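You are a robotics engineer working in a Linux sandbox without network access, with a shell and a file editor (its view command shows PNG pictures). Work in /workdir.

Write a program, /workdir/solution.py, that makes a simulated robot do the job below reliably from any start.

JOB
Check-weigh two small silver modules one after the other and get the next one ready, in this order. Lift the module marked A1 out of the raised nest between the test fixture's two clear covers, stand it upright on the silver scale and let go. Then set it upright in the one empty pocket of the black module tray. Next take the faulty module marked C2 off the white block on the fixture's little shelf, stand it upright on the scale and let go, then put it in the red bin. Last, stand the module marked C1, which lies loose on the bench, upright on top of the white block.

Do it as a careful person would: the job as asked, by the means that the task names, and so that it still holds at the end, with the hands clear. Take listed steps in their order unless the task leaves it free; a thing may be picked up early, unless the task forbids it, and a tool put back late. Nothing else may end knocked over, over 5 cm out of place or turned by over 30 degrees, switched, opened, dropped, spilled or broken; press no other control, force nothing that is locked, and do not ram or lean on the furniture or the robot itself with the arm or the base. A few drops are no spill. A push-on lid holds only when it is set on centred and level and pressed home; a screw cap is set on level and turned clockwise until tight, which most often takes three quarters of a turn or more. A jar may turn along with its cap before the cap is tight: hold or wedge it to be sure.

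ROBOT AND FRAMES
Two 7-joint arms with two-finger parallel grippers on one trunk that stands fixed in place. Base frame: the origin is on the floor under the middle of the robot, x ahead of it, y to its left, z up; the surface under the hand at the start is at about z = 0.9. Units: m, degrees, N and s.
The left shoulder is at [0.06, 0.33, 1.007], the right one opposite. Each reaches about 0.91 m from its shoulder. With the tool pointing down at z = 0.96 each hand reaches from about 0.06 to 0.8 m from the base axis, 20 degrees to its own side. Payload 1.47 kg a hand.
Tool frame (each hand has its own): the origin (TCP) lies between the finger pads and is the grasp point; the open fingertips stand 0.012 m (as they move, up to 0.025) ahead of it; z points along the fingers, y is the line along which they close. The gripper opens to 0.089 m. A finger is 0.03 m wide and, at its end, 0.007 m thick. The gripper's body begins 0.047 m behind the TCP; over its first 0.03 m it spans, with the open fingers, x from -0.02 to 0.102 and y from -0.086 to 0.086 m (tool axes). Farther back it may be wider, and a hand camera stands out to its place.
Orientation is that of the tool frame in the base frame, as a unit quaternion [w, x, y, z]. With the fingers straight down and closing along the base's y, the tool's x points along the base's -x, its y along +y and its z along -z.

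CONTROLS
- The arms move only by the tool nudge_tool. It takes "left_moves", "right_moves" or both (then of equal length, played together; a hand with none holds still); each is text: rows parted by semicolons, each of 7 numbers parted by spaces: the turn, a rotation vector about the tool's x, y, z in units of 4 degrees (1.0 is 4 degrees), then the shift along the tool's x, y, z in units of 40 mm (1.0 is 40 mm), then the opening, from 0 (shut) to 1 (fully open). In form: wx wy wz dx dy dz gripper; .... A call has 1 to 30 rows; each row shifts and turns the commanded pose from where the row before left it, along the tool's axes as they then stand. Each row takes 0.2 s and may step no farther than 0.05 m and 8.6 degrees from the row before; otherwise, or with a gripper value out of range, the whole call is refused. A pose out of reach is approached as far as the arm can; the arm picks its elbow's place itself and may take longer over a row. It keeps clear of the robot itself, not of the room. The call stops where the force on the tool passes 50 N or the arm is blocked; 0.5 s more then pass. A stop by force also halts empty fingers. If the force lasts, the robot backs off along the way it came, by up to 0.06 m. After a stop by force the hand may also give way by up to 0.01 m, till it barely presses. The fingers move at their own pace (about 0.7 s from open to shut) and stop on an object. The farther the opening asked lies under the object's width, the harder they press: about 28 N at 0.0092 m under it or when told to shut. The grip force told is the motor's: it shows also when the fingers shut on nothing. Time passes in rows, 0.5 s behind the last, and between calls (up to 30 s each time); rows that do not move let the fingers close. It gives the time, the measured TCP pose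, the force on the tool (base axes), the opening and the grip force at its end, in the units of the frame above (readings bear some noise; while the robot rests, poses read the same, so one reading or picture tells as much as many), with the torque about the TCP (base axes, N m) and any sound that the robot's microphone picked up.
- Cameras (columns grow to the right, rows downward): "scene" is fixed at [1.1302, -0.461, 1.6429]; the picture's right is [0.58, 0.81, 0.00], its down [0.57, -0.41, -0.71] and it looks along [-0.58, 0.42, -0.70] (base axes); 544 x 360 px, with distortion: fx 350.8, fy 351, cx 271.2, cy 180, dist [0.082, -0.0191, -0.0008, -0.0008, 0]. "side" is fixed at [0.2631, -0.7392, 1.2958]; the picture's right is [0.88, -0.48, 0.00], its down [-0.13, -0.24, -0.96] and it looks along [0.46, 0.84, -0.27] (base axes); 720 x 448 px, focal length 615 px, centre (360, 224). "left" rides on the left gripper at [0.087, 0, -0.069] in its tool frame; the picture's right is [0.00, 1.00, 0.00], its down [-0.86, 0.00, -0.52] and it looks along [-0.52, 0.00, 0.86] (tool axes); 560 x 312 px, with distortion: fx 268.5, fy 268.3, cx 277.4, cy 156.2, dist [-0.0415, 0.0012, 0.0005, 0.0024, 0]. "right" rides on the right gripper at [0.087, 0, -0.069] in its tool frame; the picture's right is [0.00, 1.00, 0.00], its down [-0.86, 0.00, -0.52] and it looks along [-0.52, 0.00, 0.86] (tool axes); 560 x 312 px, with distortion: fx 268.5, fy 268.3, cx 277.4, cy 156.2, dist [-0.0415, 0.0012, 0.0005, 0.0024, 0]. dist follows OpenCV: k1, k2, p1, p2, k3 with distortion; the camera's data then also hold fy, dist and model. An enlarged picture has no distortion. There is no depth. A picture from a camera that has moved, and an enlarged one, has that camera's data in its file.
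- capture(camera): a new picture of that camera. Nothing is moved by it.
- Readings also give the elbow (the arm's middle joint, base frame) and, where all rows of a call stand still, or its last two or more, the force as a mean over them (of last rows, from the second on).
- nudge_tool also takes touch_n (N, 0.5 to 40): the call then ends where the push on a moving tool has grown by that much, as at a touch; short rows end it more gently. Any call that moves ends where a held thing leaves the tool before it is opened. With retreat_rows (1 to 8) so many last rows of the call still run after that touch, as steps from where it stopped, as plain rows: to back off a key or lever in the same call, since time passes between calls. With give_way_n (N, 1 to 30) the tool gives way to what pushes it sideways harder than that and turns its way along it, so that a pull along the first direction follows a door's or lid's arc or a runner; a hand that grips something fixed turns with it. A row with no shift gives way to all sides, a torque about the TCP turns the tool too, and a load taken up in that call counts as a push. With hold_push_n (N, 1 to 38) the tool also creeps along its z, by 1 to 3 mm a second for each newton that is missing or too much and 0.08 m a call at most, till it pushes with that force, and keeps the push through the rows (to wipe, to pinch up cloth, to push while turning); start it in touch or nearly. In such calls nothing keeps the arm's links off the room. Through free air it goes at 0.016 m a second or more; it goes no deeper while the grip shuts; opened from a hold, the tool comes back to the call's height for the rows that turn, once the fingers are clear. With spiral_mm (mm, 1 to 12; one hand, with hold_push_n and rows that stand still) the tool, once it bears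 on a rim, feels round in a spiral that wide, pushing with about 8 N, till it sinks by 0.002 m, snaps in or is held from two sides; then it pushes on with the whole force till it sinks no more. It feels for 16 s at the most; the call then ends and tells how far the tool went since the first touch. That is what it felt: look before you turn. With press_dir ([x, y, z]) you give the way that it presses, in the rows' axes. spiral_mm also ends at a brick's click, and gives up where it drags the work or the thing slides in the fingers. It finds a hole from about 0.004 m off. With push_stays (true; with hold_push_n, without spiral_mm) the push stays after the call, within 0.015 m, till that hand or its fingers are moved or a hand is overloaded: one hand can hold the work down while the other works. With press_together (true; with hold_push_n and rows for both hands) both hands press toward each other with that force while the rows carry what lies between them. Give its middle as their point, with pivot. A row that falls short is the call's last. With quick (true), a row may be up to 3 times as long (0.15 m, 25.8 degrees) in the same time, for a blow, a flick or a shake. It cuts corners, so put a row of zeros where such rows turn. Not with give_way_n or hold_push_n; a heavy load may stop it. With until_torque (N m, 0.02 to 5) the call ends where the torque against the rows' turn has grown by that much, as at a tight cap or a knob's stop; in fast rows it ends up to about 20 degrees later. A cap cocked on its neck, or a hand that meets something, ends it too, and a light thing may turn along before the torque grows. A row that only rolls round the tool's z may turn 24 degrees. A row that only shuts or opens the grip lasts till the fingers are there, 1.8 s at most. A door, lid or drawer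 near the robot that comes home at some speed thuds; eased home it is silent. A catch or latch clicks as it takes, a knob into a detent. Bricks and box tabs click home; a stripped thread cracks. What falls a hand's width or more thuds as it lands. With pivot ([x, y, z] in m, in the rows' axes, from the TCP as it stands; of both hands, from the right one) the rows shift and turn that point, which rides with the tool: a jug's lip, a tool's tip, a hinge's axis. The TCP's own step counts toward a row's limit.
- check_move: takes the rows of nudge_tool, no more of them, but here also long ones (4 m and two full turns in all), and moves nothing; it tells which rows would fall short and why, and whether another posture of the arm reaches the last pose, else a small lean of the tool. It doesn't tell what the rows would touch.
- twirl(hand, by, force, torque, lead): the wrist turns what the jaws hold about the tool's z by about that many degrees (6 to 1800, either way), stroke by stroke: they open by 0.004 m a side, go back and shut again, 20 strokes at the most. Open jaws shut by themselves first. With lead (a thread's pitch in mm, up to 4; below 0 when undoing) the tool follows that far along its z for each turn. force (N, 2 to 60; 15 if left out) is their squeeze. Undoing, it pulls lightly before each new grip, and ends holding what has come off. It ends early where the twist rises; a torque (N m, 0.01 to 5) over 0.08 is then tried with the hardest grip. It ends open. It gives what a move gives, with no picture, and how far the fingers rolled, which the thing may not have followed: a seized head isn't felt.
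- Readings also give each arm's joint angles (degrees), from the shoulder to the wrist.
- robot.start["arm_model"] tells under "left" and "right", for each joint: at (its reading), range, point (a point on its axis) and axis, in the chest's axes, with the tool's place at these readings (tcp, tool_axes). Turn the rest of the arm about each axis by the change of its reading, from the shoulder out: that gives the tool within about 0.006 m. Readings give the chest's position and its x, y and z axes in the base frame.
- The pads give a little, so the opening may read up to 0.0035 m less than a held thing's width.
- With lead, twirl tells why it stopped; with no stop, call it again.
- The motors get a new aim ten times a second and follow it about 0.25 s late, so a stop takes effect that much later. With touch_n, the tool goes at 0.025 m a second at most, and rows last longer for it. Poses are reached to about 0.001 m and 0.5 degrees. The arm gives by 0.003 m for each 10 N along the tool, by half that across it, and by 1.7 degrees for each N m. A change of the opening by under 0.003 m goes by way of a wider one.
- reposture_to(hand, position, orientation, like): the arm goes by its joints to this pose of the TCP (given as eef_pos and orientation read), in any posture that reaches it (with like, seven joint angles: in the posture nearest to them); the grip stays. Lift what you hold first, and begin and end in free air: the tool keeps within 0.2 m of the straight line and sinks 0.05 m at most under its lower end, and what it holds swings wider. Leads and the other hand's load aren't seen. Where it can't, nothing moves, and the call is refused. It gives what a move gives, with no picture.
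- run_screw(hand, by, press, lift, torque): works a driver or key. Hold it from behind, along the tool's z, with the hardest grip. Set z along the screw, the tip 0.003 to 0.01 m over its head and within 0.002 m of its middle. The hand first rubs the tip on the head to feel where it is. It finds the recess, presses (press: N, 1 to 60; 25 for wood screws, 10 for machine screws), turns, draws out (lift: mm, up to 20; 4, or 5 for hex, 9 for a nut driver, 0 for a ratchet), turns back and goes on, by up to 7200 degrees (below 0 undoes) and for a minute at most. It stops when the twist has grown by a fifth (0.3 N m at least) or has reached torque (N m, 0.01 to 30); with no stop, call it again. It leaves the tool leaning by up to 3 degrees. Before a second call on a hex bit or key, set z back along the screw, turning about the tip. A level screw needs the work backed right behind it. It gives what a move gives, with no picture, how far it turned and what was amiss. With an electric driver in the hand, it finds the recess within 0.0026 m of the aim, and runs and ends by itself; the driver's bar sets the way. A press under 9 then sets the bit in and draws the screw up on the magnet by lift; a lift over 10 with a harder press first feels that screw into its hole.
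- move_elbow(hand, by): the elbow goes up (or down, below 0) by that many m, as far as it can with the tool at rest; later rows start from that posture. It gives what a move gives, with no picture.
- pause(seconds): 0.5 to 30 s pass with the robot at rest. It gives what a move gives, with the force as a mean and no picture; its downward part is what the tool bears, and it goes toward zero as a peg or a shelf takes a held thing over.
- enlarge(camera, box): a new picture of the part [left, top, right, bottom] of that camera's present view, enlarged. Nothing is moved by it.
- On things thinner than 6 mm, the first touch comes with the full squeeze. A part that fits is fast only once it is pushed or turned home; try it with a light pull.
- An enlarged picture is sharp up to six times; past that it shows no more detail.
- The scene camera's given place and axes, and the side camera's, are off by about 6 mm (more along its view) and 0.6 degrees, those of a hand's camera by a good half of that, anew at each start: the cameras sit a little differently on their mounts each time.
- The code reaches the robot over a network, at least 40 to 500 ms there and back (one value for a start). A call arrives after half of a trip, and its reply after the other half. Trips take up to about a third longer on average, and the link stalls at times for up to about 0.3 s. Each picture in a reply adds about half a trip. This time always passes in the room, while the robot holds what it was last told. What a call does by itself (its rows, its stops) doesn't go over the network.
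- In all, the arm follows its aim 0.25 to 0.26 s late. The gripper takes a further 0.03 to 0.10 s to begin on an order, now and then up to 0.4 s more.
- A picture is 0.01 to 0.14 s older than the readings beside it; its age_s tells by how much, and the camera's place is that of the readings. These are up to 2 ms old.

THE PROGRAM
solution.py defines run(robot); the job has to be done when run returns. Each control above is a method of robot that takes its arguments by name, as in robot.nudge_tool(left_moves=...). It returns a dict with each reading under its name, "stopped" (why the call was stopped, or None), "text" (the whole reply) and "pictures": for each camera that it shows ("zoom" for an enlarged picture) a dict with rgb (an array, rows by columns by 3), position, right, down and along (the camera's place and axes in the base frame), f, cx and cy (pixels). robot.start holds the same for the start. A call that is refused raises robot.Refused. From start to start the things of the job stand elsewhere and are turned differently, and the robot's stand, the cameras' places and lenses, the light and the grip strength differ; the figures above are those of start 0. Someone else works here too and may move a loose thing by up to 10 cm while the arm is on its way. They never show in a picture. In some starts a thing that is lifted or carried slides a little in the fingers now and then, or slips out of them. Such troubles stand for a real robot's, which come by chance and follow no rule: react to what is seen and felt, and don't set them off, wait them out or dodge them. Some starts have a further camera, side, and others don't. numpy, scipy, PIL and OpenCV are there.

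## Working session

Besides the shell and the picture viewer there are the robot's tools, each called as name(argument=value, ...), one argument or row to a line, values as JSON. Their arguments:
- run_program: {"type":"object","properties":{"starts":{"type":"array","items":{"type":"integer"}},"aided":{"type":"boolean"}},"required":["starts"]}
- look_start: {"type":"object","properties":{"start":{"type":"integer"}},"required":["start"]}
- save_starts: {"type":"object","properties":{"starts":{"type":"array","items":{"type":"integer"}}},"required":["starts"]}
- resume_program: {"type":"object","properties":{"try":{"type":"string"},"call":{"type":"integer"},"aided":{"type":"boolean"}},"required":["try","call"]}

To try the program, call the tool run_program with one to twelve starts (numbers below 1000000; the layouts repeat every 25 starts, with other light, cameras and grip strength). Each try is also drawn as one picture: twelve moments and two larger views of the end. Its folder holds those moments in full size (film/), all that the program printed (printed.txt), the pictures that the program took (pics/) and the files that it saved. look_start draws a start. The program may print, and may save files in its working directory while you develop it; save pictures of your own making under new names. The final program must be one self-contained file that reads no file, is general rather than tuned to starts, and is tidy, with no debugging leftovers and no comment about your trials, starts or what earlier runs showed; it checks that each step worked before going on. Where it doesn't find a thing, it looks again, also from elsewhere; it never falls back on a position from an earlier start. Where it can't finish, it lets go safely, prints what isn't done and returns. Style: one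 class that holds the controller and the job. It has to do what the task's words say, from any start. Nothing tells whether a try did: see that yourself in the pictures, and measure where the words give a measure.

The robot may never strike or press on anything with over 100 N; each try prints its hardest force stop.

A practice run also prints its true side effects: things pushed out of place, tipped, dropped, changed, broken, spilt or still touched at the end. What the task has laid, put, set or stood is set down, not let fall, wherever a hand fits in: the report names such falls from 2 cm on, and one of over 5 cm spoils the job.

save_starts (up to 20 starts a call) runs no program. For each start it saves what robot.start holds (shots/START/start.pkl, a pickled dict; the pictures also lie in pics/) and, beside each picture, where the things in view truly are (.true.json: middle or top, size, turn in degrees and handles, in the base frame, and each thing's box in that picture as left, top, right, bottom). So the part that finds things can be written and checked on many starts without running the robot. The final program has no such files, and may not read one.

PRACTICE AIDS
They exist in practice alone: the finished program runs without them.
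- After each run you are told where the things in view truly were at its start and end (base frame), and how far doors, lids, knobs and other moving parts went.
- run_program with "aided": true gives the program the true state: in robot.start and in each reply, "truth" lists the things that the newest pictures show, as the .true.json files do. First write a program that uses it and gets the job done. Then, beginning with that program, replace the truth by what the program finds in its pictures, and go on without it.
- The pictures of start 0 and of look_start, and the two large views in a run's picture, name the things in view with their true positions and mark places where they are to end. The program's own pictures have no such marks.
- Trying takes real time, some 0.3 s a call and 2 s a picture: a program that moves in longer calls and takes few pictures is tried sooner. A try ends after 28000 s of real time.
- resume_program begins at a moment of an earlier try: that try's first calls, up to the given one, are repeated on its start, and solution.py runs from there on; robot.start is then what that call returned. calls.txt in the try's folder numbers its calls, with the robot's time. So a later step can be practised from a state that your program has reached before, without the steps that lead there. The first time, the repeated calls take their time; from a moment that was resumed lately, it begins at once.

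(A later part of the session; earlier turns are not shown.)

run_program(
  starts=[130,131,132,133],
)

```text
start 130: the program ran to its end; ended at 373 s after 226 calls; force stops 0; side effects: none; picture: runs/030_start130/film.png
truly, at the start (base frame, m): small silver module middle [0.898, -0.229, 0.96], turned 90.0 degrees; bench scale pan top [0.564, -0.05, 0.918], turned -90.0 degrees; corner tray pocket top [0.686, 0.118, 0.904], turned -90.0 degrees; small silver module middle [0.699, -0.079, 0.987], turned 90.0 degrees; red reject bin top [0.367, 0.158, 0.902], turned 5.0 degrees; small silver module middle [0.596, -0.22, 0.914], turned 90.0 degrees; white setting block middle [0.699, -0.079, 0.964], turned 90.0 degrees; red reject bin middle [0.367, 0.158, 0.927], turned 5.0 degrees; bench scale tare button middle [0.46, -0.105, 0.919], slid to -0.0 (shut 0.0, open 0.002); bench scale middle [0.546, -0.05, 0.909], turned -90.0 degrees; small silver module middle [0.686, 0.173, 0.918], turned -88.0 degrees; small silver module middle [0.686, 0.228, 0.918], turned -90.0 degrees; small silver module middle [0.686, 0.283, 0.918], turned -92.0 degrees
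truly, at the end (base frame, m): small silver module middle [0.686, 0.117, 0.918], turned 90.0 degrees; bench scale pan top [0.564, -0.05, 0.918], turned -90.0 degrees; corner tray pocket top [0.686, 0.118, 0.904], turned -90.0 degrees; small silver module middle [0.366, 0.157, 0.918], turned 94.0 degrees; red reject bin top [0.367, 0.158, 0.902], turned 5.0 degrees; small silver module middle [0.699, -0.08, 0.987], turned 90.0 degrees; white setting block middle [0.699, -0.079, 0.964], turned 90.0 degrees; red reject bin middle [0.367, 0.158, 0.927], turned 5.0 degrees; bench scale tare button middle [0.46, -0.105, 0.919], slid to -0.0 (shut 0.0, open 0.002)
truly, parts that move: bench scale tare button slides from 0 (shut) to 2 (open) mm: -0 at the start, -0 to -0 on the way, -0 at the end; right clamp lever turns from 0 (shut) to 59 (open) degrees: -0 at the start, -0 to -0 on the way, -0 at the end; insulation test cover turns from 0 (shut) to 100 (open) degrees: -0 at the start, -0 to -0 on the way, -0 at the end; right clamp bar turns from -3 (shut) to 90 (open) degrees: -1 at the start, -1 to -1 on the way, -1 at the end; programming cover turns from 0 (shut) to 100 (open) degrees: -0 at the start, -0 to -0 on the way, -0 at the end; red emergency stop slides from 0 (shut) to 8 (open) mm: 0 at the start, 0 to 0 on the way, 0 at the end; white reset key slides from 0 (shut) to 4 (open) mm: -0 at the start, -0 to -0 on the way, -0 at the end; test probe slides from 0 (shut) to 12 (open) mm: -0 at the start, -0 to -0 on the way, -0 at the end
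A1 rests at the scale.
A1 rests at the tray.
C2 rests at the scale.
C2 rests at the bin.
C1 rests at the block.
A1 rests at the tray.
C2 rests at the bin.
Done: A1 and C2 are weighed, A1 is in the tray, C2 in the bin and C1 on the block.

start 131: the program ran to its end; ended at 352 s after 241 calls; force stops 0; side effects: none; picture: runs/030_start131/film.png
truly, at the start (base frame, m): small silver module middle [0.898, -0.229, 0.96], turned 90.0 degrees; bench scale pan top [0.562, -0.05, 0.918], turned -90.0 degrees; corner tray pocket top [0.684, 0.117, 0.904], turned -90.0 degrees; small silver module middle [0.699, -0.08, 0.987], turned 90.0 degrees; red reject bin top [0.413, 0.329, 0.902], turned 155.0 degrees; small silver module middle [0.594, -0.22, 0.914], turned 90.0 degrees; white setting block middle [0.699, -0.08, 0.964], turned 90.0 degrees; bench scale tare button middle [0.458, -0.105, 0.919], slid to -0.0 (shut 0.0, open 0.002); bench scale middle [0.544, -0.05, 0.909], turned -90.0 degrees; red reject bin middle [0.413, 0.329, 0.927], turned 155.0 degrees
truly, at the end (base frame, m): small silver module middle [0.686, 0.117, 0.918], turned 90.0 degrees; bench scale pan top [0.562, -0.05, 0.918], turned -90.0 degrees; corner tray pocket top [0.684, 0.117, 0.904], turned -90.0 degrees; small silver module middle [0.415, 0.329, 0.918], turned 65.0 degrees; red reject bin top [0.413, 0.329, 0.902], turned 155.0 degrees; small silver module middle [0.698, -0.078, 0.987], turned 91.0 degrees; white setting block middle [0.699, -0.08, 0.964], turned 90.0 degrees; red reject bin middle [0.413, 0.329, 0.927], turned 155.0 degrees; bench scale tare button middle [0.458, -0.105, 0.919], slid to -0.0 (shut 0.0, open 0.002)
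truly, parts that move: bench scale tare button slides from 0 (shut) to 2 (open) mm: -0 at the start, -0 to -0 on the way, -0 at the end; right clamp lever turns from 0 (shut) to 59 (open) degrees: -0 at the start, -0 to -0 on the way, -0 at the end; insulation test cover turns from 0 (shut) to 100 (open) degrees: -0 at the start, -0 to -0 on the way, -0 at the end; right clamp bar turns from -3 (shut) to 90 (open) degrees: -1 at the start, -1 to -1 on the way, -1 at the end; programming cover turns from 0 (shut) to 100 (open) degrees: -0 at the start, -0 to -0 on the way, -0 at the end; red emergency stop slides from 0 (shut) to 8 (open) mm: 0 at the start, 0 to 0 on the way, 0 at the end; white reset key slides from 0 (shut) to 4 (open) mm: -0 at the start, -0 to -0 on the way, -0 at the end; test probe slides from 0 (shut) to 12 (open) mm: -0 at the start, -0 to -0 on the way, -0 at the end
A1 rests at the scale.
A1 rests at the tray.
C2 rests at the scale.
C2 rests at the bin.
C1 rests at the block.
A1 rests at the tray.
C2 rests at the bin.
Done: A1 and C2 are weighed, A1 is in the tray, C2 in the bin and C1 on the block.

start 132: the program ran to its end; ended at 351 s after 240 calls; force stops 0; side effects: none; picture: runs/030_start132/film.png
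truly, at the start (base frame, m): small silver module middle [0.848, -0.229, 0.96], turned 90.0 degrees; bench scale pan top [0.503, -0.05, 0.918], turned -90.0 degrees; corner tray pocket top [0.625, 0.117, 0.904], turned -90.0 degrees; small silver module middle [0.649, -0.08, 0.987], turned 90.0 degrees; red reject bin top [0.39, 0.171, 0.902], turned 120.0 degrees; small silver module middle [0.555, -0.218, 0.914], turned -165.0 degrees; white setting block middle [0.649, -0.08, 0.964], turned 90.0 degrees; red reject bin middle [0.39, 0.171, 0.927], turned 120.0 degrees; bench scale tare button middle [0.399, -0.105, 0.919], slid to -0.0 (shut 0.0, open 0.002); bench scale middle [0.485, -0.05, 0.909], turned -90.0 degrees; small silver module middle [0.625, 0.173, 0.918], turned -88.0 degrees; small silver module middle [0.625, 0.228, 0.918], turned -90.0 degrees; small silver module middle [0.685, 0.118, 0.918], turned -87.0 degrees; black module tray middle [0.655, 0.2, 0.906], turned -90.0 degrees; small silver module middle [0.625, 0.283, 0.918], turned -92.0 degrees; small silver module middle [0.685, 0.173, 0.918], turned -89.0 degrees
truly, at the end (base frame, m): small silver module middle [0.625, 0.117, 0.918], turned 90.0 degrees; bench scale pan top [0.503, -0.05, 0.918], turned -90.0 degrees; corner tray pocket top [0.625, 0.117, 0.904], turned -90.0 degrees; small silver module middle [0.391, 0.172, 0.918], turned 119.0 degrees; red reject bin top [0.39, 0.171, 0.902], turned 119.0 degrees; small silver module middle [0.651, -0.08, 0.987], turned -90.0 degrees; white setting block middle [0.649, -0.08, 0.964], turned 90.0 degrees; red reject bin middle [0.39, 0.171, 0.927], turned 119.0 degrees; small silver module middle [0.625, 0.282, 0.918],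 turned -92.0 degrees; bench scale tare button middle [0.399, -0.105, 0.919], slid to -0.0 (shut 0.0, open 0.002); small silver module middle [0.625, 0.227, 0.918], turned -90.0 degrees; green circuit board middle [0.641, 0.581, 0.91], turned 93.0 degrees
truly, parts that move: bench scale tare button slides from 0 (shut) to 2 (open) mm: -0 at the start, -0 to -0 on the way, -0 at the end; insulation test cover turns from 0 (shut) to 100 (open) degrees: -0 at the start, -0 to -0 on the way, -0 at the end; right clamp lever turns from 0 (shut) to 59 (open) degrees: -0 at the start, -0 to -0 on the way, -0 at the end; right clamp bar turns from -3 (shut) to 90 (open) degrees: -1 at the start, -1 to -1 on the way, -1 at the end; programming cover turns from 0 (shut) to 100 (open) degrees: -0 at the start, -0 to -0 on the way, -0 at the end; test probe slides from 0 (shut) to 12 (open) mm: -0 at the start, -0 to -0 on the way, -0 at the end; red emergency stop slides from 0 (shut) to 8 (open) mm: 0 at the start, 0 to 0 on the way, 0 at the end; white reset key slides from 0 (shut) to 4 (open) mm: -0 at the start, -0 to -0 on the way, -0 at the end
A1 rests at the scale.
A1 rests at the tray.
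C2 rests at the scale.
C2 rests at the bin.
C1 rests at the block.
A1 rests at the tray.
C2 rests at the bin.
Done: A1 and C2 are weighed, A1 is in the tray, C2 in the bin and C1 on the block.

start 133: the program ran to its end; ended at 359 s after 232 calls; force stops 0; side effects: none; picture: runs/030_start133/film.png
truly, at the start (base frame, m): small silver module middle [0.848, -0.229, 0.96], turned 90.0 degrees; bench scale pan top [0.51, -0.05, 0.918], turned -90.0 degrees; corner tray pocket top [0.632, 0.117, 0.904], turned -90.0 degrees; small silver module middle [0.649, -0.08, 0.987], turned 90.0 degrees; red reject bin top [0.434, 0.204, 0.902], turned -134.0 degrees; small silver module middle [0.572, -0.229, 0.914], turned -38.0 degrees; white setting block middle [0.649, -0.08, 0.964], turned 90.0 degrees; bench scale tare button middle [0.406, -0.105, 0.919], slid to -0.0 (shut 0.0, open 0.002); red reject bin middle [0.434, 0.204, 0.927], turned -134.0 degrees; bench scale middle [0.492, -0.05, 0.909], turned -90.0 degrees
truly, at the end (base frame, m): small silver module middle [0.631, 0.119, 0.918], turned 90.0 degrees; bench scale pan top [0.51, -0.05, 0.918], turned -90.0 degrees; corner tray pocket top [0.632, 0.117, 0.904], turned -90.0 degrees; small silver module middle [0.434, 0.204, 0.918], turned 46.0 degrees; red reject bin top [0.434, 0.204, 0.902], turned -133.0 degrees; small silver module middle [0.648, -0.082, 0.987], turned -90.0 degrees; white setting block middle [0.649, -0.08, 0.964], turned 90.0 degrees; red reject bin middle [0.434, 0.204, 0.927], turned -133.0 degrees; small silver module middle [0.632, 0.282, 0.918], turned -92.0 degrees; bench scale tare button middle [0.406, -0.105, 0.919], slid to -0.0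 (shut 0.0, open 0.002)
truly, parts that move: bench scale tare button slides from 0 (shut) to 2 (open) mm: -0 at the start, -0 to -0 on the way, -0 at the end; insulation test cover turns from 0 (shut) to 100 (open) degrees: -0 at the start, -0 to -0 on the way, -0 at the end; right clamp lever turns from 0 (shut) to 59 (open) degrees: -0 at the start, -0 to -0 on the way, -0 at the end; right clamp bar turns from -3 (shut) to 90 (open) degrees: -1 at the start, -1 to -1 on the way, -1 at the end; programming cover turns from 0 (shut) to 100 (open) degrees: -0 at the start, -0 to -0 on the way, -0 at the end; test probe slides from 0 (shut) to 12 (open) mm: -0 at the start, -0 to -0 on the way, -0 at the end; red emergency stop slides from 0 (shut) to 8 (open) mm: 0 at the start, 0 to 0 on the way, 0 at the end; white reset key slides from 0 (shut) to 4 (open) mm: -0 at the start, -0 to -0 on the way, -0 at the end
A1 rests at the scale.
A1 rests at the tray.
C2 rests at the scale.
C2 rests at the bin.
C1 rests at the block.
A1 rests at the tray.
C2 rests at the bin.
Done: A1 and C2 are weighed, A1 is in the tray, C2 in the bin and C1 on the block.
```

View /workdir/runs/029_start126/film.png

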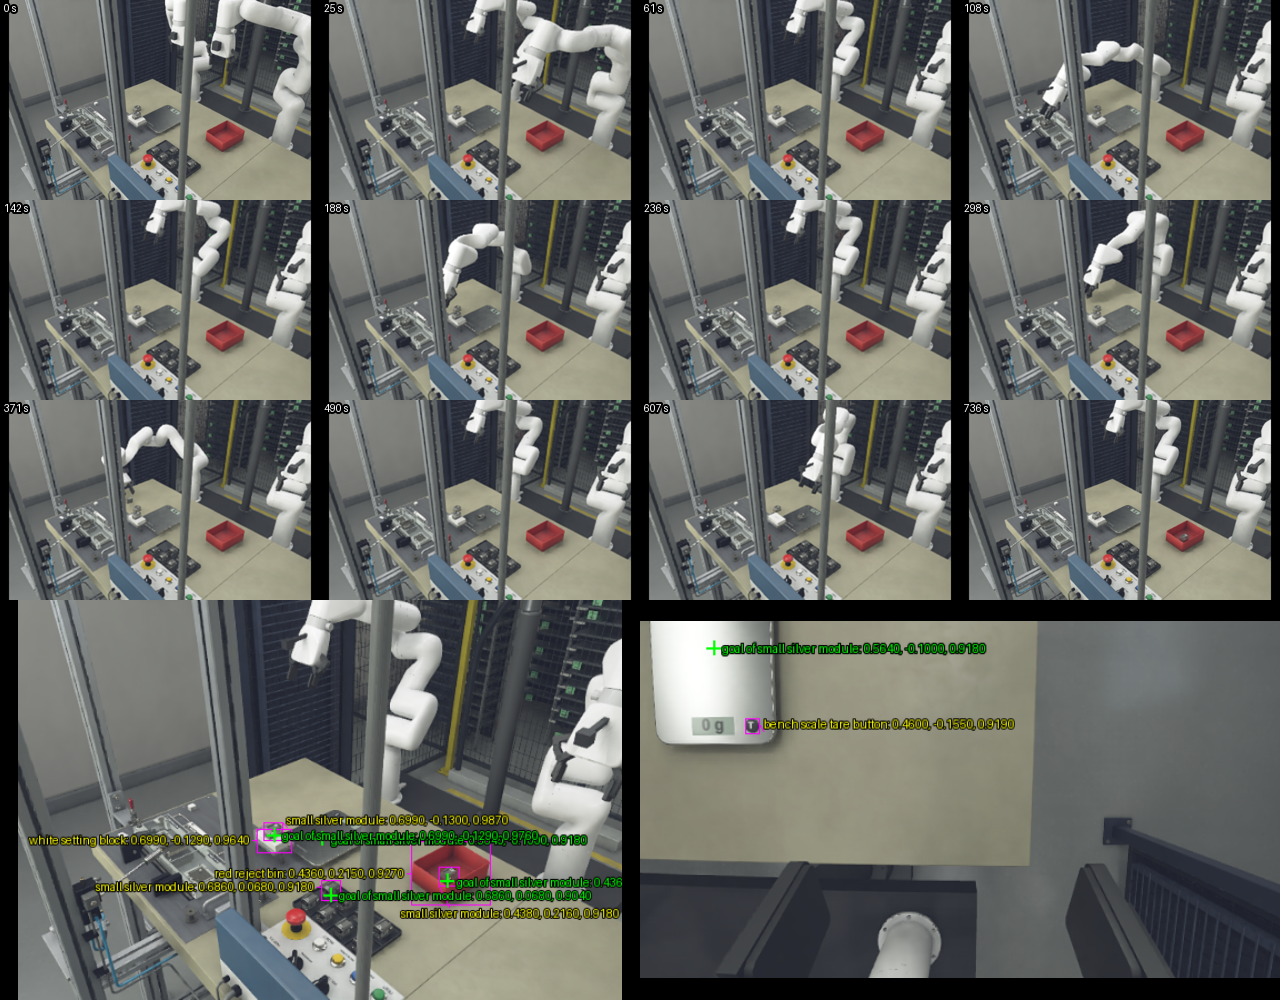

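```bash
cd /workdir && cmp solution.py sol_v2.py && echo unchanged
for s in 115 116 117 118 119 120 121 122 123 124 125 126 127 128 129 130 131 132 133 134 135 136 137 138; do
  for d in runs/*_start$s; do
    echo "$d slips=$(grep -c 'slipped' $d/printed.txt) last=$(tail -n1 $d/printed.txt | cut -c1-20)"
  done
done
grep -nE "open\(|truth|pickle|imwrite|np\.load|np\.save" solution.py
```

```text
unchanged
runs/026_start115 slips=0 last=Done: A1 and C2 are 
runs/026_start116 slips=1 last=Done: A1 and C2 are 
runs/026_start117 slips=0 last=Done: A1 and C2 are 
runs/026_start118 slips=0 last=Done: A1 and C2 are 
runs/026_start119 slips=0 last=Done: A1 and C2 are 
runs/027_start120 slips=0 last=Done: A1 and C2 are 
runs/027_start121 slips=2 last=Done: A1 and C2 are 
runs/027_start122 slips=3 last=Done: A1 and C2 are 
runs/027_start123 slips=0 last=Done: A1 and C2 are 
runs/027_start124 slips=1 last=Done: A1 and C2 are 
runs/029_start125 slips=1 last=Done: A1 and C2 are 
runs/029_start126 slips=2 last=Done: A1 and C2 are 
runs/029_start127 slips=0 last=Done: A1 and C2 are 
runs/029_start128 slips=0 last=Done: A1 and C2 are 
runs/029_start129 slips=0 last=Done: A1 and C2 are 
runs/030_start130 slips=0 last=Done: A1 and C2 are 
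runs/030_start131 slips=0 last=Done: A1 and C2 are 
runs/030_start132 slips=0 last=Done: A1 and C2 are 
runs/030_start133 slips=0 last=Done: A1 and C2 are 
runs/028_start134 slips=0 last=Done: A1 and C2 are 
runs/028_start135 slips=0 last=Done: A1 and C2 are 
runs/028_start136 slips=0 last=Done: A1 and C2 are 
runs/028_start137 slips=4 last=Done: A1 and C2 are 
runs/028_start138 slips=3 last=Done: A1 and C2 are 
```

run_program(
  starts=[139],
)

```text
start 139: the simulator could not run this start; take another
```

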